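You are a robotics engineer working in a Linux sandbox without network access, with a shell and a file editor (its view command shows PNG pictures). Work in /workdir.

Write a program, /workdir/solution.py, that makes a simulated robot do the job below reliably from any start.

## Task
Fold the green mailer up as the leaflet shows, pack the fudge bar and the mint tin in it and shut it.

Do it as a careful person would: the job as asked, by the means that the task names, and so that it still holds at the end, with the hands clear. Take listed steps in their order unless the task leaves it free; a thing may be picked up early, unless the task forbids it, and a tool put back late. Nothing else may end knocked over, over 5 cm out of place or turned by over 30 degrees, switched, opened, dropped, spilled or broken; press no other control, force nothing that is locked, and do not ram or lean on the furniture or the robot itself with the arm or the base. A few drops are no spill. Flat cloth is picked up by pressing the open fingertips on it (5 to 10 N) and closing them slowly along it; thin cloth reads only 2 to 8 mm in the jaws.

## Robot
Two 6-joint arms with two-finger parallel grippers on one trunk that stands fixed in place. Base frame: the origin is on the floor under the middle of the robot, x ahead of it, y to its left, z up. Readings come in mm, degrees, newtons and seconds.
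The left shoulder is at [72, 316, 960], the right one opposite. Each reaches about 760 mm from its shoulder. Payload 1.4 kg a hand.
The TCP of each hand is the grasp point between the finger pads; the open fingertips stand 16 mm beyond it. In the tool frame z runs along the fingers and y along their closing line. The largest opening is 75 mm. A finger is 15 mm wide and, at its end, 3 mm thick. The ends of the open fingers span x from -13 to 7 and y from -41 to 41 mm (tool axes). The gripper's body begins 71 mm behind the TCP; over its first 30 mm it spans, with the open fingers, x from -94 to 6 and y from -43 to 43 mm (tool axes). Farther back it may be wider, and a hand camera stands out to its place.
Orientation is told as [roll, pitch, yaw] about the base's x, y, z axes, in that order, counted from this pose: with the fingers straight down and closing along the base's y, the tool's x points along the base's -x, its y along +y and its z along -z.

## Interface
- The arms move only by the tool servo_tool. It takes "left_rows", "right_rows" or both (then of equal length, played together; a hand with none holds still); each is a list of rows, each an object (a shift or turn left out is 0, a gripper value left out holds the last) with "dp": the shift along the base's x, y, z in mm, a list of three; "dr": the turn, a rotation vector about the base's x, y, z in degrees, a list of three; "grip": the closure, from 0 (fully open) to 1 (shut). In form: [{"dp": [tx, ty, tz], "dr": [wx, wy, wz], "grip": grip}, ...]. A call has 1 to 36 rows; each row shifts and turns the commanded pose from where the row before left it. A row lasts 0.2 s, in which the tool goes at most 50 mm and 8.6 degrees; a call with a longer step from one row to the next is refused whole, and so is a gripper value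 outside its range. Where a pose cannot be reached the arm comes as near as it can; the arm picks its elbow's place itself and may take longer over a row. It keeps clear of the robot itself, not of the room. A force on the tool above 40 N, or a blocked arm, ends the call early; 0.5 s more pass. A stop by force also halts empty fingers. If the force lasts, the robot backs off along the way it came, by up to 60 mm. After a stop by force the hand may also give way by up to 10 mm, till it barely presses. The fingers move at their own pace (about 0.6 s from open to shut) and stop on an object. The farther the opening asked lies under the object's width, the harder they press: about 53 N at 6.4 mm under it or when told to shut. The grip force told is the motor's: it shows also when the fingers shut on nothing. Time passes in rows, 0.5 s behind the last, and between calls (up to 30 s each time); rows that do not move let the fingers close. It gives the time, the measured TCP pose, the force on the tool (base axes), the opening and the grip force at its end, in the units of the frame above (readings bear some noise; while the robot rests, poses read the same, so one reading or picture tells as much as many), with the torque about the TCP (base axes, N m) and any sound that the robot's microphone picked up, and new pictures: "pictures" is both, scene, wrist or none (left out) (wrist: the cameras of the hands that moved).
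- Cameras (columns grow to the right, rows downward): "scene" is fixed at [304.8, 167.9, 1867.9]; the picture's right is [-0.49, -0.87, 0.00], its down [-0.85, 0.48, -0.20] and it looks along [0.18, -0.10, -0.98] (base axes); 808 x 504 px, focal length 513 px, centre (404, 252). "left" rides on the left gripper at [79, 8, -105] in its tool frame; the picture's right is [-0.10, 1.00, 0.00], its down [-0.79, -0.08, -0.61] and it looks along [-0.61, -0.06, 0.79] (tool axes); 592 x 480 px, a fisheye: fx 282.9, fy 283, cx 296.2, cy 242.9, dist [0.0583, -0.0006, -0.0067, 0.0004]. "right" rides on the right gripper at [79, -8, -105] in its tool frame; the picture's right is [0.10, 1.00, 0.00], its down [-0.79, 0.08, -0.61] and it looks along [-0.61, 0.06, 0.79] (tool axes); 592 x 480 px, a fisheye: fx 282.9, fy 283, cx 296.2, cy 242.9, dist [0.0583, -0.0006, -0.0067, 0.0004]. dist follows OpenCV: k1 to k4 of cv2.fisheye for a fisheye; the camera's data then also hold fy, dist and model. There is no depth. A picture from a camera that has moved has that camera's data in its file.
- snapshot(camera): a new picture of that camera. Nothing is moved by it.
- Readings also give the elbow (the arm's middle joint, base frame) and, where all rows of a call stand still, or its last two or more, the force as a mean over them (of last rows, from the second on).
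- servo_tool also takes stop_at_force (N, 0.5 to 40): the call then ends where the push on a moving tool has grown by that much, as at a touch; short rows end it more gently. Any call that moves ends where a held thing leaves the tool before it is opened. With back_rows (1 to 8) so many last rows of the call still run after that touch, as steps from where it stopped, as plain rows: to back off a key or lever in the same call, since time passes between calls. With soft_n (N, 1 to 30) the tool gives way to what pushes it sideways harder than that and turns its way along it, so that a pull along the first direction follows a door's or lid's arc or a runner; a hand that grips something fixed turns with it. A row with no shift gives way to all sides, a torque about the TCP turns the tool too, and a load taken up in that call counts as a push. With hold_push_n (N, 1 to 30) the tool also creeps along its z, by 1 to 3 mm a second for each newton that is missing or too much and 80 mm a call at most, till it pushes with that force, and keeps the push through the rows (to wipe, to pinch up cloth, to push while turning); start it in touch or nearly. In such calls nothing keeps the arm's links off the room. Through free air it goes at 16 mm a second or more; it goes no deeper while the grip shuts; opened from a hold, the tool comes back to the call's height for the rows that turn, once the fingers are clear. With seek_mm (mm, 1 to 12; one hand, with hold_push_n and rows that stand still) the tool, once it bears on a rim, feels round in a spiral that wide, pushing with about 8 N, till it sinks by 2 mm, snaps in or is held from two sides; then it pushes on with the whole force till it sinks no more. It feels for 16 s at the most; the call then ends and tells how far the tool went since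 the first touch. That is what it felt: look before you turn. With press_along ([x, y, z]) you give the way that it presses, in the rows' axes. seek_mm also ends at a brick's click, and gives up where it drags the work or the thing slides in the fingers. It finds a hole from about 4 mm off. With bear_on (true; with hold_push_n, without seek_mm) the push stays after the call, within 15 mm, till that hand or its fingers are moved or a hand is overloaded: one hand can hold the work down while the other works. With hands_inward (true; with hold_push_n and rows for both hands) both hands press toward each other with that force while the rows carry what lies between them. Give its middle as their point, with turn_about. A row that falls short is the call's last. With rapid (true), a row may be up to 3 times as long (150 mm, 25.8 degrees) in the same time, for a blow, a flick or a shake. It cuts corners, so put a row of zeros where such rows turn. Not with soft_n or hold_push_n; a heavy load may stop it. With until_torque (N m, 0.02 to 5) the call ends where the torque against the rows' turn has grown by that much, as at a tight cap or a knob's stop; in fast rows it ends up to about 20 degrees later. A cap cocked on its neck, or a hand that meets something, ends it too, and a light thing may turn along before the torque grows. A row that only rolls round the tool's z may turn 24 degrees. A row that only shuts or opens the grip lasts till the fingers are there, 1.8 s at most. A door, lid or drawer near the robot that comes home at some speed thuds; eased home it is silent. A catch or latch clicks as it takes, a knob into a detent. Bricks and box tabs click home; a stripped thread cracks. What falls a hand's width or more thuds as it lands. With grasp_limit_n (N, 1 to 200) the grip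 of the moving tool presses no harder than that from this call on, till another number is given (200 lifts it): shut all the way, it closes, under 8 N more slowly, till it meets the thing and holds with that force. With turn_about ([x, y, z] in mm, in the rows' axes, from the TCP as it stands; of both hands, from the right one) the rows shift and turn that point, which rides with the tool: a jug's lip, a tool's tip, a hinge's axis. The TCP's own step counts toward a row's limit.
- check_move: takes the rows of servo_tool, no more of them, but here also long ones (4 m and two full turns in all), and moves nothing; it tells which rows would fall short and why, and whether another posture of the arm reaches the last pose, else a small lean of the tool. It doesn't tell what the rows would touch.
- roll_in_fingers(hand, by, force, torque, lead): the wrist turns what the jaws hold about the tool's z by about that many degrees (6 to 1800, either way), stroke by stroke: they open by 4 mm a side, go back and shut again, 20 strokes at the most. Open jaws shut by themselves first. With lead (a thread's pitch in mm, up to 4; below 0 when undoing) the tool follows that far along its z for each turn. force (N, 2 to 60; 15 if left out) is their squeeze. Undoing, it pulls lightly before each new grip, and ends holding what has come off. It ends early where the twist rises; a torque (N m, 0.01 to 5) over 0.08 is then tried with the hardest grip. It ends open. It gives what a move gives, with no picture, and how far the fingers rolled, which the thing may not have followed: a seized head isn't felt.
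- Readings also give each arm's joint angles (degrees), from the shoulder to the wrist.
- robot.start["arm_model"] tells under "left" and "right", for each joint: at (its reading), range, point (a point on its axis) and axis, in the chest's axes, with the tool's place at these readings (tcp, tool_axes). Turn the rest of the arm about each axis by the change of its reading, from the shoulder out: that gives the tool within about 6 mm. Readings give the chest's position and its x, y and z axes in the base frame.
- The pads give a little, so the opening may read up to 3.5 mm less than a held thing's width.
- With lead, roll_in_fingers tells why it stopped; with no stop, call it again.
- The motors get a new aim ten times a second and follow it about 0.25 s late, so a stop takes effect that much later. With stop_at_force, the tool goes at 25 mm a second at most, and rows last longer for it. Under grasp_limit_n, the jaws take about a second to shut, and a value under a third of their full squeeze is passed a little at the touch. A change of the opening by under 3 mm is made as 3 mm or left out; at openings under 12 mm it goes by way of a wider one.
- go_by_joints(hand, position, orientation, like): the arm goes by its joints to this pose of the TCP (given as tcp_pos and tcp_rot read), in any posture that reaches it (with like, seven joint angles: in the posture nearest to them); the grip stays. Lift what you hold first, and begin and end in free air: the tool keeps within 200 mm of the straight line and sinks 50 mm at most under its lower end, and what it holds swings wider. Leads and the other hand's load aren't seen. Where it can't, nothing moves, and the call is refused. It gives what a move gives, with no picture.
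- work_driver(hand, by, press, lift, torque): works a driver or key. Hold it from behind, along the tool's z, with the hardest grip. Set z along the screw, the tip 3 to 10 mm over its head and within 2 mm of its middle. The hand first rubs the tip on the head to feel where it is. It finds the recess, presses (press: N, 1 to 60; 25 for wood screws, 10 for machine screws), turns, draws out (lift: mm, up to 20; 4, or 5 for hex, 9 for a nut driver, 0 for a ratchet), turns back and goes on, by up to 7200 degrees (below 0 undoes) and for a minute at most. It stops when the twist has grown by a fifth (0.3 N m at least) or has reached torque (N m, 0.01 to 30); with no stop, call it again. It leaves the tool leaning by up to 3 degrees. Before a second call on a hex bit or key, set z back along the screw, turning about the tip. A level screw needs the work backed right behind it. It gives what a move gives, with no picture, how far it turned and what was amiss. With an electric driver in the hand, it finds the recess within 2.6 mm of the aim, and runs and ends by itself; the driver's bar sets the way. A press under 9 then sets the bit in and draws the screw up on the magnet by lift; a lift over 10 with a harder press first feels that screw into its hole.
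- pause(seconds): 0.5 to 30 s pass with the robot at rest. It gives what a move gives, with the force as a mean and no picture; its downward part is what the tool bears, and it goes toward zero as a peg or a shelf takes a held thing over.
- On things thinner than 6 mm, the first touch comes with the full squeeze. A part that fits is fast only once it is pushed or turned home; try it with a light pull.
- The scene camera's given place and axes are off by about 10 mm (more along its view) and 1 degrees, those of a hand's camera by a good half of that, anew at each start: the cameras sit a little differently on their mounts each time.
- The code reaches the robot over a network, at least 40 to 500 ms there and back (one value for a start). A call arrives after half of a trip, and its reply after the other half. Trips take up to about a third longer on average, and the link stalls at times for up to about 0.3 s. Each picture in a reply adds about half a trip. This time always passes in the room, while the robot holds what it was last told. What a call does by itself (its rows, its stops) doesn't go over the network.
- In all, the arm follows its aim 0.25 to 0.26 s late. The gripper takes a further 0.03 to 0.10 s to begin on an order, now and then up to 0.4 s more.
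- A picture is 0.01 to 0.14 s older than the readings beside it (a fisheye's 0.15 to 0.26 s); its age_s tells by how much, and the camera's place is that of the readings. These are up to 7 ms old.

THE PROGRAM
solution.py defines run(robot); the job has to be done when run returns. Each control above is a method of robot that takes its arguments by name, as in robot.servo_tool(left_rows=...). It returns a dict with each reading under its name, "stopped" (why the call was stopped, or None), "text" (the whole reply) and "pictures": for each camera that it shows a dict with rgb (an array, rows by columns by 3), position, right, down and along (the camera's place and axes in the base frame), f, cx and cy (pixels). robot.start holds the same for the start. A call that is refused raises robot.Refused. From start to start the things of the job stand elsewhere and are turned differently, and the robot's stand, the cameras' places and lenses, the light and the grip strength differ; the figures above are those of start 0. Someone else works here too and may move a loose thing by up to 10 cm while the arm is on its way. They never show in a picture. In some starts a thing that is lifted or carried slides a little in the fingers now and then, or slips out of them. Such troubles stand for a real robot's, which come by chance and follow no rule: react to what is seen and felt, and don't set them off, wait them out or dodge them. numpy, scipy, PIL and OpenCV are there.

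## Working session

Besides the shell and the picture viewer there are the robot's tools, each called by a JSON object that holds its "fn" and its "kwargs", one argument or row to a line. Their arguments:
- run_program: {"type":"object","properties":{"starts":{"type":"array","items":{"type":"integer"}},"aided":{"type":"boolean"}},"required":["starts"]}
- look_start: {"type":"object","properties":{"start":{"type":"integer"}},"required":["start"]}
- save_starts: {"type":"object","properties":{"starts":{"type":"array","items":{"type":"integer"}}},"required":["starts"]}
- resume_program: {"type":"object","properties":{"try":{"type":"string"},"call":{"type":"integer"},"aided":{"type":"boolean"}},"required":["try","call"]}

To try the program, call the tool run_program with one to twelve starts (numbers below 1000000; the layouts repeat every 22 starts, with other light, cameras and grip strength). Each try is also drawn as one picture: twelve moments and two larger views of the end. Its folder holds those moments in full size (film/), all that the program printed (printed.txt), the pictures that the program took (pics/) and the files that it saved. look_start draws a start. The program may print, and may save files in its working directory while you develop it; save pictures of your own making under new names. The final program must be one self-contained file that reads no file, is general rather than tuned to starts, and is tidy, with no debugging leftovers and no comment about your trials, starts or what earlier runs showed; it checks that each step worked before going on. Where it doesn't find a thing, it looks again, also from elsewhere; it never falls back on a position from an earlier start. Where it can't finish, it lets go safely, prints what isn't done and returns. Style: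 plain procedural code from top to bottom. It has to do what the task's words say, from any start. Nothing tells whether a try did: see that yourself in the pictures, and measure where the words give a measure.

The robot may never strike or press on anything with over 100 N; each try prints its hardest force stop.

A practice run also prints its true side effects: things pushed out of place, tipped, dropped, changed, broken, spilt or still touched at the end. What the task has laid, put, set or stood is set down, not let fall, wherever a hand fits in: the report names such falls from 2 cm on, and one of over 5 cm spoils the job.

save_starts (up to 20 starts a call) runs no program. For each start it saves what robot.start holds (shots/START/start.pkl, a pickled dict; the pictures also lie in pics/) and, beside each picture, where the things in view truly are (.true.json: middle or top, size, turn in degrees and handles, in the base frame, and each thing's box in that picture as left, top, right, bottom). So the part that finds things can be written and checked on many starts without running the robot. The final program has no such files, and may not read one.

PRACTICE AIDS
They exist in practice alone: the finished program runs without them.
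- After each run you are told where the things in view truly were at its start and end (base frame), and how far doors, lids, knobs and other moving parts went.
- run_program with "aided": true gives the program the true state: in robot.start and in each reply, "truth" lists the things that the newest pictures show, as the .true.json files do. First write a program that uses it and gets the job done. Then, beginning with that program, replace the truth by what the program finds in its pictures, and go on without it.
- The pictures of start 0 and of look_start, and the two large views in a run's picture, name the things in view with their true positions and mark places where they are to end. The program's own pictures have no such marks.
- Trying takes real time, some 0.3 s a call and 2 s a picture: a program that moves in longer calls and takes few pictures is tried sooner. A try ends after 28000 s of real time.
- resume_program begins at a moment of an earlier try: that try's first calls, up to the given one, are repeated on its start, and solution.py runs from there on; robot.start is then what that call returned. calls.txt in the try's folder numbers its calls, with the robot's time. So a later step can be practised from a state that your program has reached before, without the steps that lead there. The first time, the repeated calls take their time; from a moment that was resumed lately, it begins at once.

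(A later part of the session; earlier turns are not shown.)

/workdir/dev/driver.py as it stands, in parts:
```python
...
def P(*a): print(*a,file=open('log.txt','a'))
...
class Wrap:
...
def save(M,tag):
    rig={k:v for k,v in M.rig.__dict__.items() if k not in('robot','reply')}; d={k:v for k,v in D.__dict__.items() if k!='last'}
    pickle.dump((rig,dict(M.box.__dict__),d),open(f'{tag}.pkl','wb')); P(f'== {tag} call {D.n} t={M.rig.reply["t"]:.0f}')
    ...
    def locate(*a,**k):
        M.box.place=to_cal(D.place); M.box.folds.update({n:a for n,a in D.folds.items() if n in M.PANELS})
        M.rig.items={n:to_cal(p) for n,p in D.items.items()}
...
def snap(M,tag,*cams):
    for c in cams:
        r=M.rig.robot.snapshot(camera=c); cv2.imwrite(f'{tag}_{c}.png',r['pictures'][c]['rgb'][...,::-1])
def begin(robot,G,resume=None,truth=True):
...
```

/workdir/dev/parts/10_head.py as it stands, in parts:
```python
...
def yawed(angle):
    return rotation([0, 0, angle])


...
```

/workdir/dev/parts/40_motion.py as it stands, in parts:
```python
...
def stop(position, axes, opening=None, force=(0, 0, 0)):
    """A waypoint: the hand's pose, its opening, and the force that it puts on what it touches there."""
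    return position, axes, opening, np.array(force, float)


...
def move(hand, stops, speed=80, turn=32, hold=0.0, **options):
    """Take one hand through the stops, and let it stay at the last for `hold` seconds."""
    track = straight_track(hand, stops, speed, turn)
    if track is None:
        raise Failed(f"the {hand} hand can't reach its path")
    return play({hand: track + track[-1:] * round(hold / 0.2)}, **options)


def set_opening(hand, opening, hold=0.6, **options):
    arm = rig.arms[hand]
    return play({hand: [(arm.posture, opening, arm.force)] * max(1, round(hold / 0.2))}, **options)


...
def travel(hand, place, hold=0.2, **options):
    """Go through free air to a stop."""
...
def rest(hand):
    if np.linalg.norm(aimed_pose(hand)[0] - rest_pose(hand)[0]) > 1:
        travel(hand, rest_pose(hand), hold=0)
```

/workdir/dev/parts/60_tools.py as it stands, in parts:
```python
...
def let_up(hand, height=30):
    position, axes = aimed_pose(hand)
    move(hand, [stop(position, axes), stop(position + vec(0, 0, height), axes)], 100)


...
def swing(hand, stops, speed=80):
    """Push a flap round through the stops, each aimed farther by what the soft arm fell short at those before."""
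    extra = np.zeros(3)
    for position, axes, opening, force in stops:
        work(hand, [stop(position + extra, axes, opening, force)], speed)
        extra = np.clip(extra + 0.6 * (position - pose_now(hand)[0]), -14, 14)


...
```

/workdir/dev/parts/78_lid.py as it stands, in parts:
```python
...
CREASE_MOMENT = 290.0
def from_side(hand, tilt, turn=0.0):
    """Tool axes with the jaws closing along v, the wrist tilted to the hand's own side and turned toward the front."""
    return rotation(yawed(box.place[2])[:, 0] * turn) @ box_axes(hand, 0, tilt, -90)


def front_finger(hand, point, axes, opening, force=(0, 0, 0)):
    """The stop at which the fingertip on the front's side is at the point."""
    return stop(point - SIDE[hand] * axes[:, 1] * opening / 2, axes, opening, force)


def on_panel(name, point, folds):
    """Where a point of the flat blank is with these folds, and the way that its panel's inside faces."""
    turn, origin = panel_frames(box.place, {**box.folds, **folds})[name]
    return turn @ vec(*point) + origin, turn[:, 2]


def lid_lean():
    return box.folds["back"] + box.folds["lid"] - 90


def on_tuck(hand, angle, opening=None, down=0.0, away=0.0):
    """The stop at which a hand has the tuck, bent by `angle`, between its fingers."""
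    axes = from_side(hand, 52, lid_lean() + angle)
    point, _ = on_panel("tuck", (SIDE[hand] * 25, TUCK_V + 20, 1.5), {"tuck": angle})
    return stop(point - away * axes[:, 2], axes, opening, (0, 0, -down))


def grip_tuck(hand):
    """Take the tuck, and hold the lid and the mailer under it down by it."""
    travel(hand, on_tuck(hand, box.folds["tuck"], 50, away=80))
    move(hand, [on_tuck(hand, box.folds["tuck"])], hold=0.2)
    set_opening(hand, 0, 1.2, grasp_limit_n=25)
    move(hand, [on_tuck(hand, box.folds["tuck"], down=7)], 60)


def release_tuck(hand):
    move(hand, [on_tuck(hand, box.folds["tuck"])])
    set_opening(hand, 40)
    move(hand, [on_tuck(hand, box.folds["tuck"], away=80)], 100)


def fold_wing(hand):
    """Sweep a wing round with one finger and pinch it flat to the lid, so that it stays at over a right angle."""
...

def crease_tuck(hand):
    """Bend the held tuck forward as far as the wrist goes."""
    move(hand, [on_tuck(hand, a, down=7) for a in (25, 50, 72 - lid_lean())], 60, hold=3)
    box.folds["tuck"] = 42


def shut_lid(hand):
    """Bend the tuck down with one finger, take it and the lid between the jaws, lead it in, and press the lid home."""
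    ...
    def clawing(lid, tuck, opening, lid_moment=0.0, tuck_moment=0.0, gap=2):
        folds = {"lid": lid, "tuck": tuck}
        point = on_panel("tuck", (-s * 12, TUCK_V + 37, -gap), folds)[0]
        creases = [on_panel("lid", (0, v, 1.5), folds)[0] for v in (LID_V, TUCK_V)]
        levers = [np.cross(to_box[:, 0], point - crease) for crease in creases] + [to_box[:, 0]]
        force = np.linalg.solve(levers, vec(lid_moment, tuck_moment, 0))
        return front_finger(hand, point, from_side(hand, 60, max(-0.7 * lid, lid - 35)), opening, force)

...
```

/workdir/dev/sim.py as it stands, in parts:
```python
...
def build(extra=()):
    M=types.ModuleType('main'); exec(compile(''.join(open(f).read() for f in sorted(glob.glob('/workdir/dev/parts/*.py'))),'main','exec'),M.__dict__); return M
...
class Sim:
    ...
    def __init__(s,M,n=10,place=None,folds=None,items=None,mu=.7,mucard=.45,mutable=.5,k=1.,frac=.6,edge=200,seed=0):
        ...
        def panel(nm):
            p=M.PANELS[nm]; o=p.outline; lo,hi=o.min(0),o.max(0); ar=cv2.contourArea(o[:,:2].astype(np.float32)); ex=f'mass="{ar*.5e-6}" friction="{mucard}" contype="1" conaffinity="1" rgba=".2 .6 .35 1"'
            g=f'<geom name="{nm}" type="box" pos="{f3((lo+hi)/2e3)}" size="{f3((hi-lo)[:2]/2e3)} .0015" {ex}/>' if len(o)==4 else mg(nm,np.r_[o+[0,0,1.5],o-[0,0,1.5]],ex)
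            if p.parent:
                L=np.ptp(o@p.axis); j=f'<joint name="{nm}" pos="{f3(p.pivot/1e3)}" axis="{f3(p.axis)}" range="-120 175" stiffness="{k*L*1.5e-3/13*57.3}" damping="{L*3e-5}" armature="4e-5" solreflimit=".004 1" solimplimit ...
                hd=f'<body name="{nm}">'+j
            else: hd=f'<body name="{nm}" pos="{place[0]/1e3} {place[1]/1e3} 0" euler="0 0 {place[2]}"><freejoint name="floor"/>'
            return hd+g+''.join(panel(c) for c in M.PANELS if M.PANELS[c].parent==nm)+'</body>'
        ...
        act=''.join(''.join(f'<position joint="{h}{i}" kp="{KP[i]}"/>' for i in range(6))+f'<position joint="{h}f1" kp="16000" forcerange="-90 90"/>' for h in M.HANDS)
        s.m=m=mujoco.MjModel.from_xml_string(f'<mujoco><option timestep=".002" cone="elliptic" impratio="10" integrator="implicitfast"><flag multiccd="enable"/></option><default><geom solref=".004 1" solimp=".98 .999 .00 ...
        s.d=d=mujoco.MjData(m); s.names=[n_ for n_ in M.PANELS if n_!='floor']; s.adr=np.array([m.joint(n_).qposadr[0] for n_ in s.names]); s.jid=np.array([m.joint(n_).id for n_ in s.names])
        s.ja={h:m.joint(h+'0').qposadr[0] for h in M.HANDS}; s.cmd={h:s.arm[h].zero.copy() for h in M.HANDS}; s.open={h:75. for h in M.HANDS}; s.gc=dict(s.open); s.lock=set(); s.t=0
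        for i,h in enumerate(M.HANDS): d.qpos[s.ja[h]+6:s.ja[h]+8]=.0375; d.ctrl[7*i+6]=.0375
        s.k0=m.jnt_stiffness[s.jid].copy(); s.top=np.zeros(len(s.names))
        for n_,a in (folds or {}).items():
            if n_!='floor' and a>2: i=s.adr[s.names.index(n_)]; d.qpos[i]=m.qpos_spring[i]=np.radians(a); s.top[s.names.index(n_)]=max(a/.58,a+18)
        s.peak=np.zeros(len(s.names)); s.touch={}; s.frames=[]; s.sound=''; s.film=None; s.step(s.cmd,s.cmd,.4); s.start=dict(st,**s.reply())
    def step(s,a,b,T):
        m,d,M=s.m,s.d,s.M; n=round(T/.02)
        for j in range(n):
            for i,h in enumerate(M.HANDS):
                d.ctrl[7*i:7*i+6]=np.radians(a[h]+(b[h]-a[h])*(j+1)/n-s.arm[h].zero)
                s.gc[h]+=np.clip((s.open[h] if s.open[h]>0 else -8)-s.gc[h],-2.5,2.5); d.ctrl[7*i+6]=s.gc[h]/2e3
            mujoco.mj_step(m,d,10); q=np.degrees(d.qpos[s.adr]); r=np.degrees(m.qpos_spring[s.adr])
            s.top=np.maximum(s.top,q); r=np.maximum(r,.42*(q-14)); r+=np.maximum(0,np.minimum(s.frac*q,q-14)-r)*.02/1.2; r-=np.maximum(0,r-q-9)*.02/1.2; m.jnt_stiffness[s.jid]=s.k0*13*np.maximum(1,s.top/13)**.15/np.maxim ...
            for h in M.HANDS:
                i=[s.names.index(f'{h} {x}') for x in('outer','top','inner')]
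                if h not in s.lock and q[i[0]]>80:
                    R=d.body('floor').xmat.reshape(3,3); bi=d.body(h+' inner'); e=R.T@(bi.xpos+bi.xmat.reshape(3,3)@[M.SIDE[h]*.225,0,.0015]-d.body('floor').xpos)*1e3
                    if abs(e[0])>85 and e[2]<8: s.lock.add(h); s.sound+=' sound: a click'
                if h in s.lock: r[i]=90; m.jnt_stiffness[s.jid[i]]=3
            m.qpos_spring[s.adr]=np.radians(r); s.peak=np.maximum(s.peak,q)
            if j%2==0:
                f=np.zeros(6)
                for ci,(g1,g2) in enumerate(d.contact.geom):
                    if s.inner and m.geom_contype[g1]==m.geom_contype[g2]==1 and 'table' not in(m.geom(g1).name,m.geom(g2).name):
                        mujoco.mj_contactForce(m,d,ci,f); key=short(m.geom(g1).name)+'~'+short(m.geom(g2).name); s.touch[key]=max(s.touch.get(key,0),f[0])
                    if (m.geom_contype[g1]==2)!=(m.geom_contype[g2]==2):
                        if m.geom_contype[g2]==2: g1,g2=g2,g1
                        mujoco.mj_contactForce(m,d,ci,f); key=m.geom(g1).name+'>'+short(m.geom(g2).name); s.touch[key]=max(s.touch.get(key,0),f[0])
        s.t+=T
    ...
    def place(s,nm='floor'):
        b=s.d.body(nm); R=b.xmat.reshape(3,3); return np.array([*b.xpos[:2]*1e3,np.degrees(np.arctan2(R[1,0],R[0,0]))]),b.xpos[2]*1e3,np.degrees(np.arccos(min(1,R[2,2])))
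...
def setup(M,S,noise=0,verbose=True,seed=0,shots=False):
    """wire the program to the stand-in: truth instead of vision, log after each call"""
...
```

```bash
cd /workdir && d=$(ls -d runs/* | tail -1); cat $d/log.txt
```

```text
{'right inner': 100.0, 'right top': 79.3, 'right back ear': 89.5, 'right wing': 1.2, 'right outer': 89.7, 'right front ear': 89.5, 'lid': 0.5, 'back': 89.3, 'tuck': 1.1, 'front': 90.1, 'left inner': 98.1, 'left back ear': 89.6, 'left wing': 0.1, 'left outer': 89.6, 'left top': 81.2, 'left front ear': 89.8} {'fudge bar': array([496., 361.,  72.,   0.,   0.]), 'mint tin': array([ 425., -365.,   31.,    0.,    0.])}
208 carry:1198 l @-351,86,57 e1,-2,-0 F-0,-2,1 w70 
209 carry:1199 l @-351,89,9 e1,1,2 F0,-1,-0 w70 
210 carry:1200 l @-351,88,6 e1,1,-1 F-0,-0,0 w47 fudg495,361,72,0,0 
211 carry:1202 l @-33,6,85 e-1,-3,-4 F-2,-1,-1 w47 fudg429,42,3,78,1 
212 carry:1203 l @-31,7,25 e1,-2,-1 F0,0,-0 w47 fudg431,40,3,16,1 
213 carry:1204 l @-31,7,11 e1,-2,1 F-1,-2,5 w47 fudg431,41,3,3,0 
214 carry:1205 l @-32,7,11 e-0,-2,1 F0,-0,-1 w55 
215 carry:1206 l @-31,8,96 e1,-1,-6 F0,1,-2 w55 box428,9,-88 
216 carry:1208 l @-322,-120,188 e2,2,-2 F1,4,1 w55 
218 carry:1198 r @371,-14,60 e-1,-0,3 F-2,-2,0 w70 
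219 carry:1199 r @372,-14,9 e0,-0,2 F-1,-0,1 w70 
220 carry:1200 r @372,-14,9 e-1,-0,2 F-1,-1,1 w48 
221 carry:1202 r @33,7,89 e1,-2,-0 F4,-4,-1 w48 mint424,-22,2,76,1 
222 carry:1203 r @31,7,28 e-1,-2,2 F0,1,0 w48 mint425,-20,2,16,1 
223 carry:1204 r @31,7,14 e-1,-2,4 F0,-1,5 w48 mint425,-21,2,3,0 
224 carry:1205 r @33,6,11 e1,-3,1 F0,-0,2 w55 
225 carry:1206 r @34,9,99 e2,1,-3 F3,-5,-0 w55 mint425,-23,3,3,0 
226 carry:1208 r @338,-164,191 e-1,1,1 F-0,2,0 w55 
== packed call 228 t=584
229 grip_tuck:1250 l @-90,55,242 e-2,-1,-2 F0,-1,-0 w49 
230 grip_tuck:1251 l @-24,57,197 e1,0,3 F0,0,0 w49 
231 grip_tuck:1252 l @-24,58,194 e1,1,-0 F1,-0,-0 w2 mint424,-23,3,3,0 
232 grip_tuck:1253 l @-25,60,192 e0,3,-3 F-2,2,9 w2 box428,9,-88/z1,t0 L=-0 fudg431,41,2,3,0 mint425,-23,3,3,0 
233 fold_wing:1273 r @169,113,127 e2,-1,3 F-1,-2,0 w62 box428,9,-88 
234 fold_wing:1274 r @126,112,121 e1,0,-4 F2,9,0 w62 
235 fold_wing:1275 r @122,80,119 e-4,-3,-6 F3,9,-0 w61 l @-25,60,192 e-0,3,-2 F-2,-3,6 w2 box427,9,-89 rw=12 fudg430,42,2,3,0 mint423,-23,2,3,0 
236 fold_wing:1275 r @120,71,121 e-2,3,-7 F1,2,-2 w61 l @-25,59,193 e-0,2,-2 F-1,2,7 w3 box425,10,-90 rw=20 fudg429,43,0,3,0 mint420,-22,1,3,0 
237 fold_wing:1275 r @107,53,128 e-3,1,-2 F5,8,-2 w61 l @-23,58,193 e2,1,-1 F-2,-0,6 w3 rw=57 mint420,-21,1,3,0 
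238 fold_wing:1275 r @90,40,125 e-5,-4,-2 F3,-1,-1 w62 l @-23,57,192 e2,-0,-2 F-3,-5,5 w3 rw=88 
239 fold_wing:1275 r @73,41,129 e-6,-6,2 F1,-1,0 w62 l @-23,57,192 e2,0,-2 F-4,-4,7 w3 box425,10,-90/z1,t0 rw=111 
240 fold_wing:1275 r @62,51,132 e-3,-3,7 F1,-2,0 w62 l @-23,58,192 e2,1,-2 F-2,-2,5 w3 rw=131 fudg429,42,0,3,0 mint420,-22,1,3,0 
241 fold_wing:1275 r @52,64,131 e-1,2,11 F1,3,1 w62 l @-22,58,193 e3,1,-2 F-2,0,5 w3 rw=154 fudg429,42,1,3,0 
242 fold_wing:1276 r @45,51,122 e1,-5,-3 F2,-6,-0 w31 l @-23,59,192 e2,2,-2 F-1,-0,7 w2 box425,9,-89/z1,t0 rw=159 T=3 mint421,-22,1,3,0 
243 fold_wing:1277 r @45,51,122 e1,-5,-3 F0,-1,0 w8 box426,9,-89 rw=172 fudg429,41,1,3,0 mint421,-23,2,3,0 
244 fold_wing:1278 r @46,53,122 e2,-3,-2 F0,1,-1 w72 rw=137 
245 fold_wing:1279 r @150,55,126 e-0,-0,1 F-2,-8,-0 w72 box428,8,-88 rw=101 fudg430,40,2,3,0 mint424,-24,3,3,0 
246 run:10 r @338,-163,190 e-1,2,-0 F0,0,1 w72 
247 release_tuck:1257 l @-23,58,194 e2,1,-0 F-1,-2,1 w2 mint423,-24,3,3,0 
248 release_tuck:1258 l @-23,59,195 e2,2,0 F0,1,0 w40 T=1 
249 release_tuck:1259 l @-86,56,238 e2,-0,-6 F1,2,-0 w40 
250 run:10 l @-319,-125,189 e2,2,-1 F1,4,2 w40 
== wing call 251 t=642
```

```bash
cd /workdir
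cat > solution.py <<'E'
import sys; sys.path.insert(0,'/workdir/dev')
from driver import *
def run(robot):
    M=begin(robot,globals(),'049_start4/wing')
    try:
        grip_tuck('right'); fold_wing('left'); rest('left'); crease_tuck('right'); release_tuck('right'); rest('right'); snap(M,'c','right','left'); M.locate()
        save(M,'tuck')
        P(shut_lid('right').count('click')); rest('right'); rest('left'); snap(M,'d','right','left','scene'); M.locate()
        save(M,'lid')
    except Exception: P(traceback.format_exc()[-900:])
E
```

```text
(no output)
```

{"fn": "resume_program", "kwargs": {
  "try": "049_start4",
  "call": 251,
  "aided": true
}}

```text
start 4: the program ran to its end; ended at 767 s after 52 calls; force stops 0; side effects: none; picture: runs/050_start4/film.png
truly, at the start (base frame, mm): green mailer middle [424.0, 114.0, 741.0], turned 94.0 degrees; fudge bar middle [496.0, 361.0, 749.0], turned 72.0 degrees; green mailer inside top [420.0, 114.0, 743.0], turned 94.0 degrees; mint tin middle [425.0, -365.0, 749.0], turned 31.0 degrees; chocolate mousse middle [300.0, -650.0, 769.0], turned -90.0 degrees; green mailer right inner wall middle [409.0, 308.0, 741.0], turned to 0.0 degrees (shut 90.0, open 0.0); green mailer right wall top middle [412.0, 274.0, 741.0], turned to 0.0 degrees (shut 90.0, open 0.0); green mailer right back ear middle [329.0, 223.0, 741.0], turned to 0.0 degrees (shut 90.0, open 0.0); green mailer right lid wing middle [241.0, 207.0, 741.0], turned to 0.0 degrees (shut 90.0, open 0.0); pistachio mousse middle [300.0, -725.0, 769.0], turned -90.0 degrees; green mailer right outer wall middle [414.0, 239.0, 741.0], turned to 0.0 degrees (shut 90.0, open 0.0); green mailer right front ear middle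 [502.0, 235.0, 741.0], turned to -0.0 degrees (shut 90.0, open 0.0); raspberry mousse middle [300.0, -800.0, 769.0], turned -90.0 degrees; red napkin middle [491.0, -750.0, 762.0], its own corners [[414.0, -772.0, 745.0], [484.0, -844.0, 741.0], [566.0, -836.0, 772.0], [409.0, -635.0, 744.0]], 18% lying open; green mailer lid middle [250.0, 102.0, 741.0], turned to -0.0 degrees (shut 90.0, open 0.0)
truly, at the end (base frame, mm): green mailer middle [374.0, 12.0, 741.0], turned -87.0 degrees; fudge bar middle [378.0, 45.0, 752.0], turned 4.0 degrees; mint tin middle [372.0, -20.0, 752.0], turned 3.0 degrees; green mailer left wall top middle [369.0, 102.0, 805.0], turned to 81.2 degrees (shut 90.0, open 0.0); green mailer left lid wing middle [367.0, 89.0, 818.0], turned to 100.8 degrees (shut 90.0, open 0.0); green mailer left outer wall middle [369.0, 105.0, 773.0], turned to 89.6 degrees (shut 90.0, open 0.0); green mailer left inner wall middle [369.0, 98.0, 775.0], turned to 98.1 degrees (shut 90.0, open 0.0); green mailer right wall top middle [379.0, -78.0, 805.0], turned to 79.3 degrees (shut 90.0, open 0.0); green mailer right lid wing middle [375.0, -66.0, 818.0], turned to 101.2 degrees (shut 90.0, open 0.0); green mailer right outer wall middle [379.0, -81.0, 773.0], turned to 89.7 degrees (shut 90.0, open 0.0); green mailer tuck flap middle [312.0, 9.0, 870.0], turned to 32.1 degrees (shut 90.0, open 0.0); green mailer right inner wall middle [379.0, -74.0, 775.0], turned to 100.0 degrees (shut 90.0, open 0.0); green mailer lid middle [384.0, 13.0, 836.0], turned to 53.2 degrees (shut 90.0, open 0.0); green mailer front wall middle [318.0, 9.0, 773.0], turned to 90.3 degrees (shut 90.0, open 0.0); chocolate mousse middle [300.0, -650.0, 769.0], turned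 -90.0 degrees; green mailer back wall middle [430.0, 15.0, 773.0], turned to 91.2 degrees (shut 90.0, open 0.0)
truly, parts that move: green mailer right inner wall turns from 90 (shut) to 0 (open) degrees: 0 at the start, 0 to 100 on the way, 100 at the end; green mailer right wall top turns from 90 (shut) to 0 (open) degrees: 0 at the start, 0 to 79.3 on the way, 79.3 at the end; green mailer right back ear turns from 90 (shut) to 0 (open) degrees: 0 at the start, 0 to 0 on the way, 0 at the end; green mailer right lid wing turns from 90 (shut) to 0 (open) degrees: 0 at the start, 0 to 172 on the way, 101.2 at the end; green mailer right outer wall turns from 90 (shut) to 0 (open) degrees: 0 at the start, 0 to 89.7 on the way, 89.7 at the end; green mailer right front ear turns from 90 (shut) to 0 (open) degrees: -0 at the start, -0 to -0 on the way, -0 at the end; green mailer lid turns from 90 (shut) to 0 (open) degrees: -0 at the start, -1.7 to 86.9 on the way, 53.2 at the end; green mailer left lid wing turns from 90 (shut) to 0 (open) degrees: 0.1 at the start, 0.1 to 172 on the way, 100.8 at the end
```

```bash
cd /workdir && d=$(ls -d runs/* | tail -1); cat $d/log.txt | sed -E 's/ (fudg|mint)[-0-9,]+//g'
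```

```text
252 grip_tuck:1250 r @91,56,246 e3,-1,2 F2,1,0 w50 
253 grip_tuck:1251 r @26,58,200 e1,1,6 F-0,5,2 w50 
254 grip_tuck:1252 r @26,57,194 e1,-0,-1 F1,1,1 w2 
255 grip_tuck:1253 r @26,60,192 e1,2,-3 F1,3,8 w2 box428,8,-88/z1,t0 
256 fold_wing:1273 l @-168,115,123 e-2,-0,-1 F-0,-2,-0 w62 box428,8,-88 
257 fold_wing:1274 l @-125,113,120 e0,1,-4 F-2,5,0 w62 
258 fold_wing:1275 l @-120,82,118 e5,-2,-6 F-2,7,-1 w62 r @27,60,193 e2,3,-2 F1,1,9 w2 box427,7,-87 lw=16 
259 fold_wing:1275 l @-118,70,120 e6,2,-8 F-1,6,-1 w62 r @25,58,192 e-0,1,-2 F2,-1,6 w3 box425,6,-86 lw=26 
260 fold_wing:1275 l @-108,55,126 e5,3,-5 F-3,4,0 w62 r @25,57,192 e-0,-1,-2 F2,-1,5 w3 B=90 lw=51 
261 fold_wing:1275 l @-91,41,128 e7,-2,-2 F-2,5,-1 w62 r @24,56,193 e-1,-2,-2 F2,4,7 w3 box425,6,-86/z1,t0 lw=82 
262 fold_wing:1275 l @-75,43,129 e5,-2,1 F-2,3,0 w63 r @23,56,193 e-2,-1,-1 F2,4,7 w3 lw=103 
263 fold_wing:1275 l @-62,51,129 e4,-1,3 F-3,-7,2 w63 r @23,56,193 e-2,-1,-2 F1,3,7 w3 lw=125 
264 fold_wing:1275 l @-51,63,128 e2,2,5 F-1,-7,2 w63 r @24,57,192 e-1,-1,-2 F1,-2,4 w3 box425,7,-86/z1,t0 lw=147 
265 fold_wing:1276 l @-44,53,121 e-0,-3,-4 F-0,5,-1 w47 r @24,58,192 e-1,0,-3 F1,-1,6 w3 box425,7,-87/z1,t0 T=3 lw=150 
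266 fold_wing:1277 l @-43,53,120 e1,-3,-5 F-1,-0,-0 w8 box426,7,-87 lw=172 
267 fold_wing:1278 l @-44,53,120 e0,-2,-5 F-0,-1,0 w72 lw=136 
268 fold_wing:1279 l @-149,55,123 e1,-1,-1 F2,-7,0 w72 box427,8,-87 lw=101 
269 run:6 l @-319,-124,188 e3,3,-2 F0,3,1 w72 
270 crease_tuck:1285 r @25,34,177 e-1,-5,-3 F0,-2,4 w2 box427,8,-87/z1,t0 T=72 
271 release_tuck:1257 r @24,44,189 e-1,-1,-0 F0,-4,0 w2 box427,11,-88/z1,t0 T=42 
272 release_tuck:1258 r @24,43,187 e-1,-2,-2 F-1,-1,-1 w40 box427,11,-88 T=39 
273 release_tuck:1259 r @86,14,227 e-2,2,1 F-2,1,0 w40 
274 run:6 r @336,-167,188 e-1,-1,-2 F-1,-2,-2 w40 
== tuck call 276 t=705
277 shut_lid:1311 l @-45,81,20 e2,0,-2 F1,10,-1 w18 
278 shut_lid:1311 l @-31,69,2 e-9,4,-1 F-6,0,17 w0 
279 shut_lid:1312 r @-10,94,228 e2,0,2 F3,-8,-2 w62 
280 shut_lid:1313 r @-11,70,205 e1,1,-0 F-1,8,2 w62 
281 shut_lid:1314 r @-11,53,195 e1,3,-2 F-1,-0,1 w62 l @-31,69,2 e-9,4,-0 F-4,-0,16 w0 L=7 T=43 
282 shut_lid:1314 r @-9,39,177 e3,5,-10 F-1,3,2 w62 l @-31,69,2 e-9,4,-1 F-4,2,16 w0 L=16 T=47 
283 shut_lid:1314 r @-2,33,157 e12,9,-26 F-0,3,2 w62 l @-31,69,2 e-9,4,-1 F-5,6,16 w0 box427,11,-88/z1,t0 L=29 T=40 
284 shut_lid:1314 r @-3,29,154 e16,11,-26 F1,10,4 w62 l @-31,69,2 e-9,4,-1 F-4,-3,16 w0 box427,11,-88 L=32 
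285 shut_lid:1314 r @-12,26,147 e13,12,-21 F1,-7,2 w62 l @-31,69,2 e-9,4,-1 F-4,-0,16 w0 L=36 
286 shut_lid:1314 r @-12,22,137 e13,14,-18 F2,-5,2 w62 l @-31,69,2 e-9,4,-1 F-5,-1,16 w0 L=41 
287 shut_lid:1316 r @-9,13,127 e3,3,-15 F-2,6,2 w46 box426,11,-88 L=46 
288 shut_lid:1317 r @-7,12,121 e5,1,-21 F-1,2,2 w0 L=40 
289 shut_lid:1319 r @-8,-3,116 e4,4,-12 F-2,7,1 w0 box407,10,-88 
290 shut_lid:1319 r @-9,-12,108 e3,8,-4 F-0,3,2 w0 box406,10,-88 L=48 
291 shut_lid:1319 r @-9,-19,99 e3,8,1 F1,3,2 w0 L=59 
292 shut_lid:1319 r @-10,-24,91 e2,7,5 F2,1,4 w0 L=67 
293 shut_lid:1320 r @-12,-22,94 e-0,9,8 F1,1,2 w62 box386,12,-88 L=81 
294 shut_lid:1321 r @-14,-43,82 e-2,1,-1 F1,-1,2 w62 box374,12,-87 L=87 T=38 
295 shut_lid:1322 r @-15,-46,71 e-3,4,2 F0,-0,11 w62 T=32 
296 shut_lid:1323 r @-15,-49,73 e-3,1,5 F0,-2,1 w62 
297 shut_lid:1324 r @-12,-52,146 e0,-2,-3 F1,-3,-0 w62 L=53 
298 shut_lid:1325 l @-43,80,25 e4,-1,3 F-1,-5,1 w0 
0
299 run:8 r @338,-165,191 e-2,-0,1 F1,-0,1 w62 
300 run:8 l @-316,-125,188 e2,2,-2 F-0,3,1 w0 
== lid call 303 t=764
```

```bash
cd /workdir
python3 - <<'E'
f='dev/sim.py'; s=open(f).read()
s=s.replace("s.peak=np.zeros(len(s.names)); s.touch={}","s.r=np.degrees(m.qpos_spring[s.adr]); s.dof=m.jnt_dofadr[s.jid]; s.peak=np.zeros(len(s.names)); s.touch={}")
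s=s.replace("r=np.degrees(m.qpos_spring[s.adr])\n","r=s.r\n")
s=s.replace("r-=np.maximum(0,r-q-9)*.02/1.2; m.jnt_stiffness[s.jid]=s.k0*13*np.maximum(1,s.top/13)**.15/np.maximum(13,.42*s.top+7)","band=np.clip((s.top-13)/3,0,11); r-=np.maximum(0,r-q-9-2*band)*.02/1.2; m.jnt_stiffness[s.jid]=s.k0*13*np.maximum(1,s.top/13)**.15/(np.maximum(13,.42*s.top+7)+2*band); m.dof_frictionloss[s.dof]=m.jnt_stiffness[s.jid]*np.radians(band)")
s=s.replace("if h in s.lock: r[i]=90;","if h in s.lock: r[i]=90; band[i]=0;")
s=s.replace("m.qpos_spring[s.adr]=np.radians(r);","s.r=r; m.qpos_spring[s.adr]=np.radians(r-band);")
s=s.replace('armature="4e-5" solreflimit','armature="4e-5" frictionloss="1e-4" solreffriction=".004 1" solimpfriction=".999 .9999 .001" solreflimit')
open(f,'w').write(s)
E
cat > /tmp/s.py <<'E'
import sys; sys.path.insert(0,'/workdir/dev')
from sim import *
M=build()
F={'front':90,'back':90,'tuck':39,'left wing':101,'right wing':101,**{f'{h} {n}':90 for h in('left','right') for n in('front ear','back ear','outer','top','inner')}}
S=Sim(M,4,(420,0,-90),F,{'fudge bar':[426,32,0,3],'mint tin':[426,-32,0,3]},mu=float(sys.argv[1])); setup(M,S,shots=True); S.views=[(-35,20,600,0,0,90)]
for h in M.HANDS: M.rest(h)
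S.frames=[]; M.locate()
try: M.shut_lid('right')
finally: S.save('/tmp/s.png',5)
E
python3 /tmp/s.py 0.65 2>&1 | sed -n 6,13p | cut -c1-150;  python3 /tmp/s.py 0.5 2>&1 | sed -n 6,13p | cut -c1-150
```

```text
14 shut_lid:1313 r e1,2,0 w62 box420,-0,-90 L=2 | lf+1_0>table:16 rf+1_0>T:0  
15 shut_lid:1314 r e2,2,-0 w62 l e-2,1,-1 w-2 box420,-0,-90 L=10 | lf+1_0>table:16 rf+1_0>T:2  
16 shut_lid:1314 r e3,1,-3 w62 l e-2,1,-1 w-2 box420,-0,-90 L=19 | lf+1_0>table:16 rf+1_0>T:4  
17 shut_lid:1314 r e6,3,-8 w62 l e-2,1,-1 w-2 box420,-0,-90 L=26 T=40 | lf+1_0>table:16 rf+1_0>T:6  
18 shut_lid:1314 r e8,6,-6 w62 l e-2,1,-1 w-2 box420,-0,-90 L=29 | lf+1_0>table:16 rf+1_0>T:6  
19 shut_lid:1314 r e8,6,-4 w62 l e-2,1,-1 w-2 box420,-0,-90 L=35 | lf+1_0>table:16 rf+1_0>T:6  
20 shut_lid:1314 r e7,2,-0 w63 l e-2,1,-1 w-2 box421,1,-90 L=42 | lf+1_0>table:16 rf+1_0>T:6 rf+1_0>L:6  
21 shut_lid:1316 r e-2,-11,-6 w46 box422,2,-90 L=49 | lf+1_0>table:16 rf+1_0>L:6 rf+1_0>T:4  
14 shut_lid:1313 r e1,2,-0 w62 box420,-0,-90 L=2 | lf+1_0>table:16 rf+1_0>T:1  
15 shut_lid:1314 r e2,2,-2 w62 l e-1,1,-1 w-2 box420,-0,-90 L=10 | lf+1_0>table:16 rf+1_0>T:2  
16 shut_lid:1314 r e4,2,-7 w62 l e-1,1,-1 w-2 box420,-0,-90 L=21 | lf+1_0>table:16 rf+1_0>T:4  
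17 shut_lid:1314 r e9,6,-15 w62 l e-1,1,-1 w-2 box420,-0,-90 L=28 | lf+1_0>table:16 rf+1_0>T:6  
18 shut_lid:1314 r e12,9,-16 w62 l e-1,1,-1 w-2 box420,-0,-90 L=32 | lf+1_0>table:16 rf+1_0>T:5  
19 shut_lid:1314 r e13,11,-12 w62 l e-1,1,-1 w-2 box420,-0,-90 L=35 | lf+1_0>table:16 rf+1_0>T:4 rf+1_0>L:2  
20 shut_lid:1314 r e11,7,-8 w62 l e-1,1,-1 w-2 box421,2,-90 L=42 | lf+1_0>table:16 rf+1_0>L:5 rf+1_0>T:3  
21 shut_lid:1316 r e-3,-9,-4 w46 box422,2,-90 L=48 | lf+1_0>table:16 rf+1_0>L:5 rf+1_0>T:3  
```

```bash
cd /workdir && python3 - <<'E'
f='dev/parts/78_lid.py'; s=open(f).read()
i=s.index('def crease_tuck')
s=s[:i]+'''def clawing(hand, lid, tuck, opening, lid_moment=0.0, tuck_moment=0.0, gap=2):
    """The stop at which the front fingertip bears on the tuck, with the other one behind the lid."""
    folds, crease_axis = {"lid": lid, "tuck": tuck}, yawed(box.place[2])[:, 0]
    point = on_panel("tuck", (SIDE[hand] * 5, TUCK_V + 38, -gap), folds)[0]
    levers = [np.cross(crease_axis, point - on_panel("lid", (0, v, 1.5), folds)[0]) for v in (LID_V, TUCK_V)]
    force = np.linalg.solve(levers + [crease_axis], vec(lid_moment, tuck_moment, 0))
    return front_finger(hand, point, from_side(hand, 60, max(-22, lid - 35)), opening, force)


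def fold_tuck(holder):
    """Bend the held tuck as far as the wrist goes; the other hand takes it over, and pinches it and the lid together."""
    hand, bent = OTHER[holder], 72 - lid_lean()
    move(holder, [on_tuck(holder, a, down=7) for a in (25, 50, bent)], 60, hold=1)
    box.folds["tuck"] = bent
    travel(hand, clawing(hand, 0, bent, 62, gap=35))
    move(hand, [clawing(hand, 0, bent, 62), clawing(hand, 3, bent, 62, 150, 120)], 50)
    move(holder, [on_tuck(holder, bent)])
    set_opening(holder, 22, 0.4)
    move(holder, [on_tuck(holder, bent, away=85)], 100)
    swing(hand, [clawing(hand, lid, tuck, 62, lid_moment, CREASE_MOMENT) for lid, tuck, lid_moment in (
        (6, 80, 170), (8, 94, 170), (11, 108, 200))], 60)


def shut_lid(hand):
    """Lead the pinched tuck in behind the front wall, and press the lid home."""
    def leading(lid, opening=None):
        position, axes, _, _ = clawing(hand, lid, 110, 43)
        return stop(position, axes, opening, (0, 0, -CREASE_MOMENT / (88 * sin(max(lid, 20) + 11))))

    def pressing(lid, turn, down):
        axes = from_side(hand, 60, turn)
        return stop(on_panel("lid", (0, TUCK_V - 34, -2), {"lid": lid})[0] + SIDE[hand] * 31 * axes[:, 1], axes, 62, (0, 0, -down))

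    move(hand, [leading(12, 46)], 50)
    set_opening(hand, 0, 1.2, grasp_limit_n=13)
    for lid in (30, 45, 56, 65):
        move(hand, [leading(lid)], 50)
    set_opening(hand, 62, 0.4)
    move(hand, [pressing(73, 15, 4)], 60)
    heard = move(hand, [pressing(80, 0, 5), pressing(90, 0, 12)], 30, hold=1)
    move(hand, [pressing(90, 0, 0)])
    let_up(hand, 80)
    return heard


'''
s=s.replace("(SIDE[hand] * 25, TUCK_V + 20, 1.5)","(SIDE[hand] * 36, TUCK_V + 20, 1.5)")
open(f,'w').write(s)
s=open('/tmp/s.py').read()
s=s.replace("'tuck':39","'tuck':0").replace("try: M.shut_lid('right')","try: M.grip_tuck('right'); S.frames=[]; M.fold_tuck('right'); M.shut_lid('left')").replace("(-35,20,600","(-150,20,600")
open('/tmp/s.py','w').write(s)
E
python3 /tmp/s.py 0.62 2>&1 | tail -n +6 | cut -c1-190
```

```text
11 grip_tuck:1253 r e-0,0,2 w3 box420,-0,-90 | rf-1_0>T:2 rf-1_1>T:2 rf-1_2>T:2 rf+1_0>T:2 rf+1_1>T:2 rf+1_2>T:2  
15 fold_tuck:1295 r e-1,-2,0 w3 box421,0,-90 B=86 L=6 T=70 | rf-1_0>T:7 rf-1_1>T:4 rf-1_2>T:4 rf+1_0>T:4 rf+1_1>T:5 rf+1_2>T:6  
19 fold_tuck:1297 l e1,-1,-1 w62 box421,0,-90 | rf-1_0>T:3 rf-1_1>T:2 rf-1_2>T:2 rf+1_0>T:2 rf+1_1>T:2 rf+1_2>T:2  
21 fold_tuck:1298 l e-1,8,5 w62 box421,0,-90 | rf-1_0>T:4 rf-1_1>T:3 rf-1_2>T:2 rf+1_0>T:2 rf+1_1>T:3 rf+1_2>T:3 lf-1_0>T:5  
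22 fold_tuck:1299 r e-1,-3,0 w3 box421,0,-90 | lf-1_0>T:5 rf-1_0>T:4 rf-1_1>T:2 rf-1_2>T:2 rf+1_0>T:2 rf+1_1>T:2 rf+1_2>T:3  
23 fold_tuck:1300 r e-0,-1,1 w22 box421,0,-90 B=89 T=67 | lf-1_0>T:5 rf-1_0>T:2 rf-1_1>T:2 rf-1_2>T:2 rf+1_0>T:2 rf+1_1>T:2 rf+1_2>T:2  
24 fold_tuck:1301 r e-1,1,-0 w22 box421,0,-90 | lf-1_0>T:4  
25 fold_tuck:1302 l e-1,-3,-1 w63 box421,0,-90 L=11 T=78 | lf-1_0>T:8  
26 fold_tuck:1302 l e-2,-1,1 w63 box421,0,-90 T=89 | lf-1_0>T:9  
27 fold_tuck:1302 l e-2,-1,3 w63 box422,0,-90 L=15 T=103 | lf-1_0>T:9  
28 shut_lid:1316 l e-0,-1,-2 w47 box422,0,-90 L=18 T=108 | lf-1_0>T:9 lf+1_0>L:3  
30 shut_lid:1317 l e-1,1,-2 w43 box422,0,-90 T=114 | lf+1_0>L:11 lf-1_0>T:14  
31 shut_lid:1319 l e-0,3,1 w41 box422,0,-90 L=33 | lf+1_0>L:12 lf-1_0>T:15  
32 shut_lid:1319 l e-0,2,2 w40 box422,0,-90 L=49 | lf+1_0>L:13 lf-1_0>T:13  
33 shut_lid:1319 l e0,2,3 w39 box422,-0,-90 L=60 | lf+1_0>L:13 lf-1_0>T:13  
34 shut_lid:1319 l e0,1,4 w38 box422,-0,-90 L=69 | lf+1_0>L:14 lf-1_0>T:12  
35 shut_lid:1320 l e-1,2,1 w62 box425,-1,-90 L=70 T=100 | lf+1_0>L:13 lf-1_0>T:11 lf-1_0>F:4  
36 shut_lid:1321 l e-5,10,1 w62 box421,-0,-89 | lf-1_0>F:5 lf+1_0>L:6  
40 shut_lid:1322 l e-5,11,-1 w62 box421,-0,-89 L=92 T=88 | lf+1_0>L:12  
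41 shut_lid:1323 l e-1,2,1 w62 box421,-0,-89 | lf+1_0>L:11  
42 shut_lid:1324 l e-1,1,-0 w62 box421,-0,-89 |  
```

```bash
cd /workdir && python3 /tmp/s.py 0.5 2>&1 | tail -n +10 | cut -c1-150; cat > solution.py <<'E'
import sys; sys.path.insert(0,'/workdir/dev')
from driver import *
def run(robot):
    M=begin(robot,globals(),'049_start4/wing')
    try:
        grip_tuck('right'); fold_wing('left'); rest('left'); save(M,'wings')
        fold_tuck('right'); save(M,'tuck')
        P(shut_lid('left').count('click')); rest('right'); rest('left'); snap(M,'d','right','left','scene'); M.locate()
        save(M,'lid')
    except Exception: P(traceback.format_exc()[-900:])
E
```

```text
22 fold_tuck:1299 r e-1,-3,0 w3 box421,0,-90 | lf-1_0>T:5 rf-1_0>T:4 rf-1_1>T:2 rf-1_2>T:2 rf+1_0>T:2 rf+1_1>T:2 rf+1_2>T:3  
23 fold_tuck:1300 r e-0,-1,1 w22 box421,0,-90 B=89 T=67 | lf-1_0>T:5 rf-1_0>T:2 rf-1_1>T:2 rf-1_2>T:2 rf+1_0>T:2 rf+1_1>T:2 rf+1_2>T:2  
24 fold_tuck:1301 r e-1,1,-0 w22 box421,0,-90 | lf-1_0>T:4  
25 fold_tuck:1302 l e-1,-2,0 w63 box421,0,-90 L=12 T=72 | lf-1_0>T:8  
26 fold_tuck:1302 l e-1,-1,5 w63 box421,0,-90 T=83 | lf-1_0>T:10  
27 fold_tuck:1302 l e-1,-2,8 w63 box421,0,-90 L=16 T=99 | lf-1_0>T:10  
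28 shut_lid:1316 l e0,-5,-2 w47 box422,0,-90 L=21 T=103 | lf-1_0>T:10 lf+1_0>L:2  
30 shut_lid:1317 l e0,-1,-2 w40 box422,0,-90 L=19 T=114 | lf+1_0>L:11 lf-1_0>T:14  
31 shut_lid:1319 l e0,3,5 w37 box422,0,-90 L=33 | lf+1_0>L:13 lf-1_0>T:15  
32 shut_lid:1319 l e1,1,5 w36 box422,-0,-90 L=49 | lf+1_0>L:14 lf-1_0>T:13  
33 shut_lid:1319 l e2,1,5 w34 box424,-1,-90 L=60 | lf+1_0>L:14 lf-1_0>T:13  
34 shut_lid:1319 l e2,-0,5 w33 box424,-1,-90 L=70 | lf+1_0>L:14 lf-1_0>T:12  
35 shut_lid:1320 l e-1,3,2 w62 box427,-2,-90 L=72 T=100 | lf+1_0>L:13 lf-1_0>T:11 lf-1_0>F:7  
36 shut_lid:1321 l e-5,8,0 w62 box424,-1,-90 | lf-1_0>F:5 lf+1_0>L:6  
40 shut_lid:1322 l e-5,9,-1 w62 box423,-2,-90 L=92 T=88 | lf+1_0>L:43  
41 shut_lid:1323 l e-1,2,1 w62 box423,-2,-90 | lf+1_0>L:7  
42 shut_lid:1324 l e-1,1,-0 w62 box423,-2,-90 |  
```

{"fn": "resume_program", "kwargs": {
  "try": "049_start4",
  "call": 251,
  "aided": true
}}

```text
start 4: the program ran to its end; ended at 746 s after 43 calls; force stops 0; side effects: none; picture: runs/051_start4/film.png
truly, at the start (base frame, mm): green mailer middle [424.0, 114.0, 741.0], turned 94.0 degrees; fudge bar middle [496.0, 361.0, 749.0], turned 72.0 degrees; green mailer inside top [420.0, 114.0, 743.0], turned 94.0 degrees; mint tin middle [425.0, -365.0, 749.0], turned 31.0 degrees; chocolate mousse middle [300.0, -650.0, 769.0], turned -90.0 degrees; green mailer right inner wall middle [409.0, 308.0, 741.0], turned to 0.0 degrees (shut 90.0, open 0.0); green mailer right wall top middle [412.0, 274.0, 741.0], turned to 0.0 degrees (shut 90.0, open 0.0); green mailer right back ear middle [329.0, 223.0, 741.0], turned to 0.0 degrees (shut 90.0, open 0.0); green mailer right lid wing middle [241.0, 207.0, 741.0], turned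 to 0.0 degrees (shut 90.0, open 0.0); pistachio mousse middle [300.0, -725.0, 769.0], turned -90.0 degrees; green mailer right outer wall middle [414.0, 239.0, 741.0], turned to 0.0 degrees (shut 90.0, open 0.0); green mailer right front ear middle [502.0, 235.0, 741.0], turned to -0.0 degrees (shut 90.0, open 0.0); raspberry mousse middle [300.0, -800.0, 769.0], turned -90.0 degrees; red napkin middle [491.0, -750.0, 762.0], its own corners [[414.0, -772.0, 745.0], [484.0, -844.0, 741.0], [566.0, -836.0, 772.0], [409.0, -635.0, 744.0]], 18% lying open; green mailer lid middle [250.0, 102.0, 741.0], turned to -0.0 degrees (shut 90.0, open 0.0)
truly, at the end (base frame, mm): green mailer middle [285.0, -15.0, 741.0], turned -62.0 degrees; fudge bar middle [280.0, 21.0, 752.0], turned 27.0 degrees; green mailer inside top [289.0, -13.0, 743.0], turned -62.0 degrees; mint tin middle [306.0, -43.0, 752.0], turned 28.0 degrees; green mailer left lid wing middle [264.0, 62.0, 851.0], turned to 100.4 degrees (shut 90.0, open 0.0); green mailer right lid wing middle [338.0, -75.0, 851.0], turned to 101.0 degrees (shut 90.0, open 0.0); green mailer right wall top middle [328.0, -94.0, 805.0], turned to 79.3 degrees (shut 90.0, open 0.0); green mailer right outer wall middle [330.0, -97.0, 773.0], turned to 89.7 degrees (shut 90.0, open 0.0); green mailer left wall top middle [243.0, 65.0, 805.0], turned to 81.2 degrees (shut 90.0, open 0.0); green mailer right inner wall middle [327.0, -91.0, 775.0], turned to 100.0 degrees (shut 90.0, open 0.0); green mailer left outer wall middle [241.0, 68.0, 773.0], turned to 89.6 degrees (shut 90.0, open 0.0); green mailer left inner wall middle [244.0, 61.0, 775.0], turned to 98.1 degrees (shut 90.0, open 0.0); green mailer tuck flap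 middle [285.0, -15.0, 924.0], turned to 41.0 degrees (shut 90.0, open 0.0); green mailer lid middle [320.0, 4.0, 857.0], turned to 15.7 degrees (shut 90.0, open 0.0); green mailer front wall middle [236.0, -41.0, 773.0], turned to 90.1 degrees (shut 90.0, open 0.0); green mailer back wall middle [335.0, 12.0, 773.0], turned to 91.1 degrees (shut 90.0, open 0.0)
truly, parts that move: green mailer right inner wall turns from 90 (shut) to 0 (open) degrees: 0 at the start, 0 to 100 on the way, 100 at the end; green mailer right wall top turns from 90 (shut) to 0 (open) degrees: 0 at the start, 0 to 79.3 on the way, 79.3 at the end; green mailer right back ear turns from 90 (shut) to 0 (open) degrees: 0 at the start, 0 to 0 on the way, 0 at the end; green mailer right lid wing turns from 90 (shut) to 0 (open) degrees: 0 at the start, 0 to 101.4 on the way, 101 at the end; green mailer right outer wall turns from 90 (shut) to 0 (open) degrees: 0 at the start, 0 to 89.7 on the way, 89.7 at the end; green mailer right front ear turns from 90 (shut) to 0 (open) degrees: -0 at the start, -0 to -0 on the way, -0 at the end; green mailer lid turns from 90 (shut) to 0 (open) degrees: -0 at the start, -1.6 to 34.9 on the way, 15.7 at the end; green mailer left lid wing turns from 90 (shut) to 0 (open) degrees: 0.1 at the start, 0.1 to 172 on the way, 100.4 at the end
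```

```bash
cd /workdir && d=$(ls -d runs/* | tail -1); cat $d/log.txt | sed -E 's/ (fudg|mint)[-0-9,]+//g' | tail -n +15
```

```text
266 fold_wing:1277 l @-44,53,119 e-0,-3,-5 F-2,1,-1 w8 box426,8,-87/z1,t0 lw=172 
267 fold_wing:1278 l @-44,54,120 e-0,-2,-5 F-1,-1,0 w72 lw=137 
268 fold_wing:1279 l @-148,55,124 e2,-1,-1 F1,-6,-1 w72 box426,8,-87 lw=101 
269 run:6 l @-319,-125,188 e2,3,-2 F1,2,0 w72 
== wings call 269 t=689
270 fold_tuck:1295 r @36,35,178 e0,-4,-3 F1,-2,4 w2 box427,8,-87/z2,t1 T=73 
271 fold_tuck:1297 l @-6,63,209 e-1,1,-1 F-2,-11,-2 w63 box427,8,-87/z1,t1 
272 fold_tuck:1298 l @-4,53,183 e1,8,7 F-0,-3,4 w63 
273 fold_tuck:1299 r @36,34,180 e-0,-5,-1 F-0,-1,-0 w2 box429,9,-87/z1,t0 
274 fold_tuck:1300 r @36,36,179 e0,-3,-2 F-0,-0,-1 w22 box429,9,-87 L=8 T=51 
275 fold_tuck:1301 r @102,-10,198 e-1,1,1 F-2,3,-1 w22 
276 fold_tuck:1302 l @-15,47,142 e-10,9,-26 F-1,4,-0 w63 box411,10,-84/z1,t0 L=17 T=42 
277 fold_tuck:1302 l @-11,36,136 e-12,9,-35 F1,5,0 w63 box393,7,-85 L=13 
278 fold_tuck:1302 l @-8,33,127 e-12,10,-32 F0,4,1 w63 box387,5,-85 
== tuck call 278 t=709
279 shut_lid:1316 l @-12,23,120 e-7,2,-27 F0,-5,2 w51 box377,5,-83 L=10 
280 shut_lid:1317 l @-14,17,117 e-9,-4,-30 F-0,-1,0 w0 box376,6,-83 L=8 
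281 shut_lid:1319 l @-13,-3,110 e-8,0,-21 F2,7,-2 w0 box368,7,-80 L=12 
282 shut_lid:1319 l @-11,-19,98 e-6,-1,-16 F1,3,1 w0 box349,6,-71/z1,t0 
283 shut_lid:1319 l @-8,-26,88 e-3,0,-10 F-0,4,1 w0 box334,3,-66 L=18 
284 shut_lid:1319 l @-2,-28,89 e3,3,4 F-1,2,6 w0 L=30 
285 shut_lid:1320 l @-3,-26,88 e2,5,3 F0,2,3 w61 box318,-1,-64/z1,t0 L=35 
286 shut_lid:1321 l @-4,-40,74 e-4,4,-9 F-1,-0,2 w62 box300,-10,-61 L=21 
287 shut_lid:1322 l @-18,-62,31 e-18,-12,-38 F-0,1,2 w62 box286,-14,-61 L=16 
288 shut_lid:1323 l @-2,-49,64 e-2,1,-5 F-1,-5,1 w62 box285,-15,-62 
289 shut_lid:1324 l @-0,-50,143 e-0,-0,-5 F0,1,-2 w62 
0
290 run:8 r @336,-166,188 e-2,-1,-2 F-0,2,-1 w22 
291 run:8 l @-319,-128,188 e2,-1,-2 F1,-2,-2 w62 
== lid call 294 t=743
```

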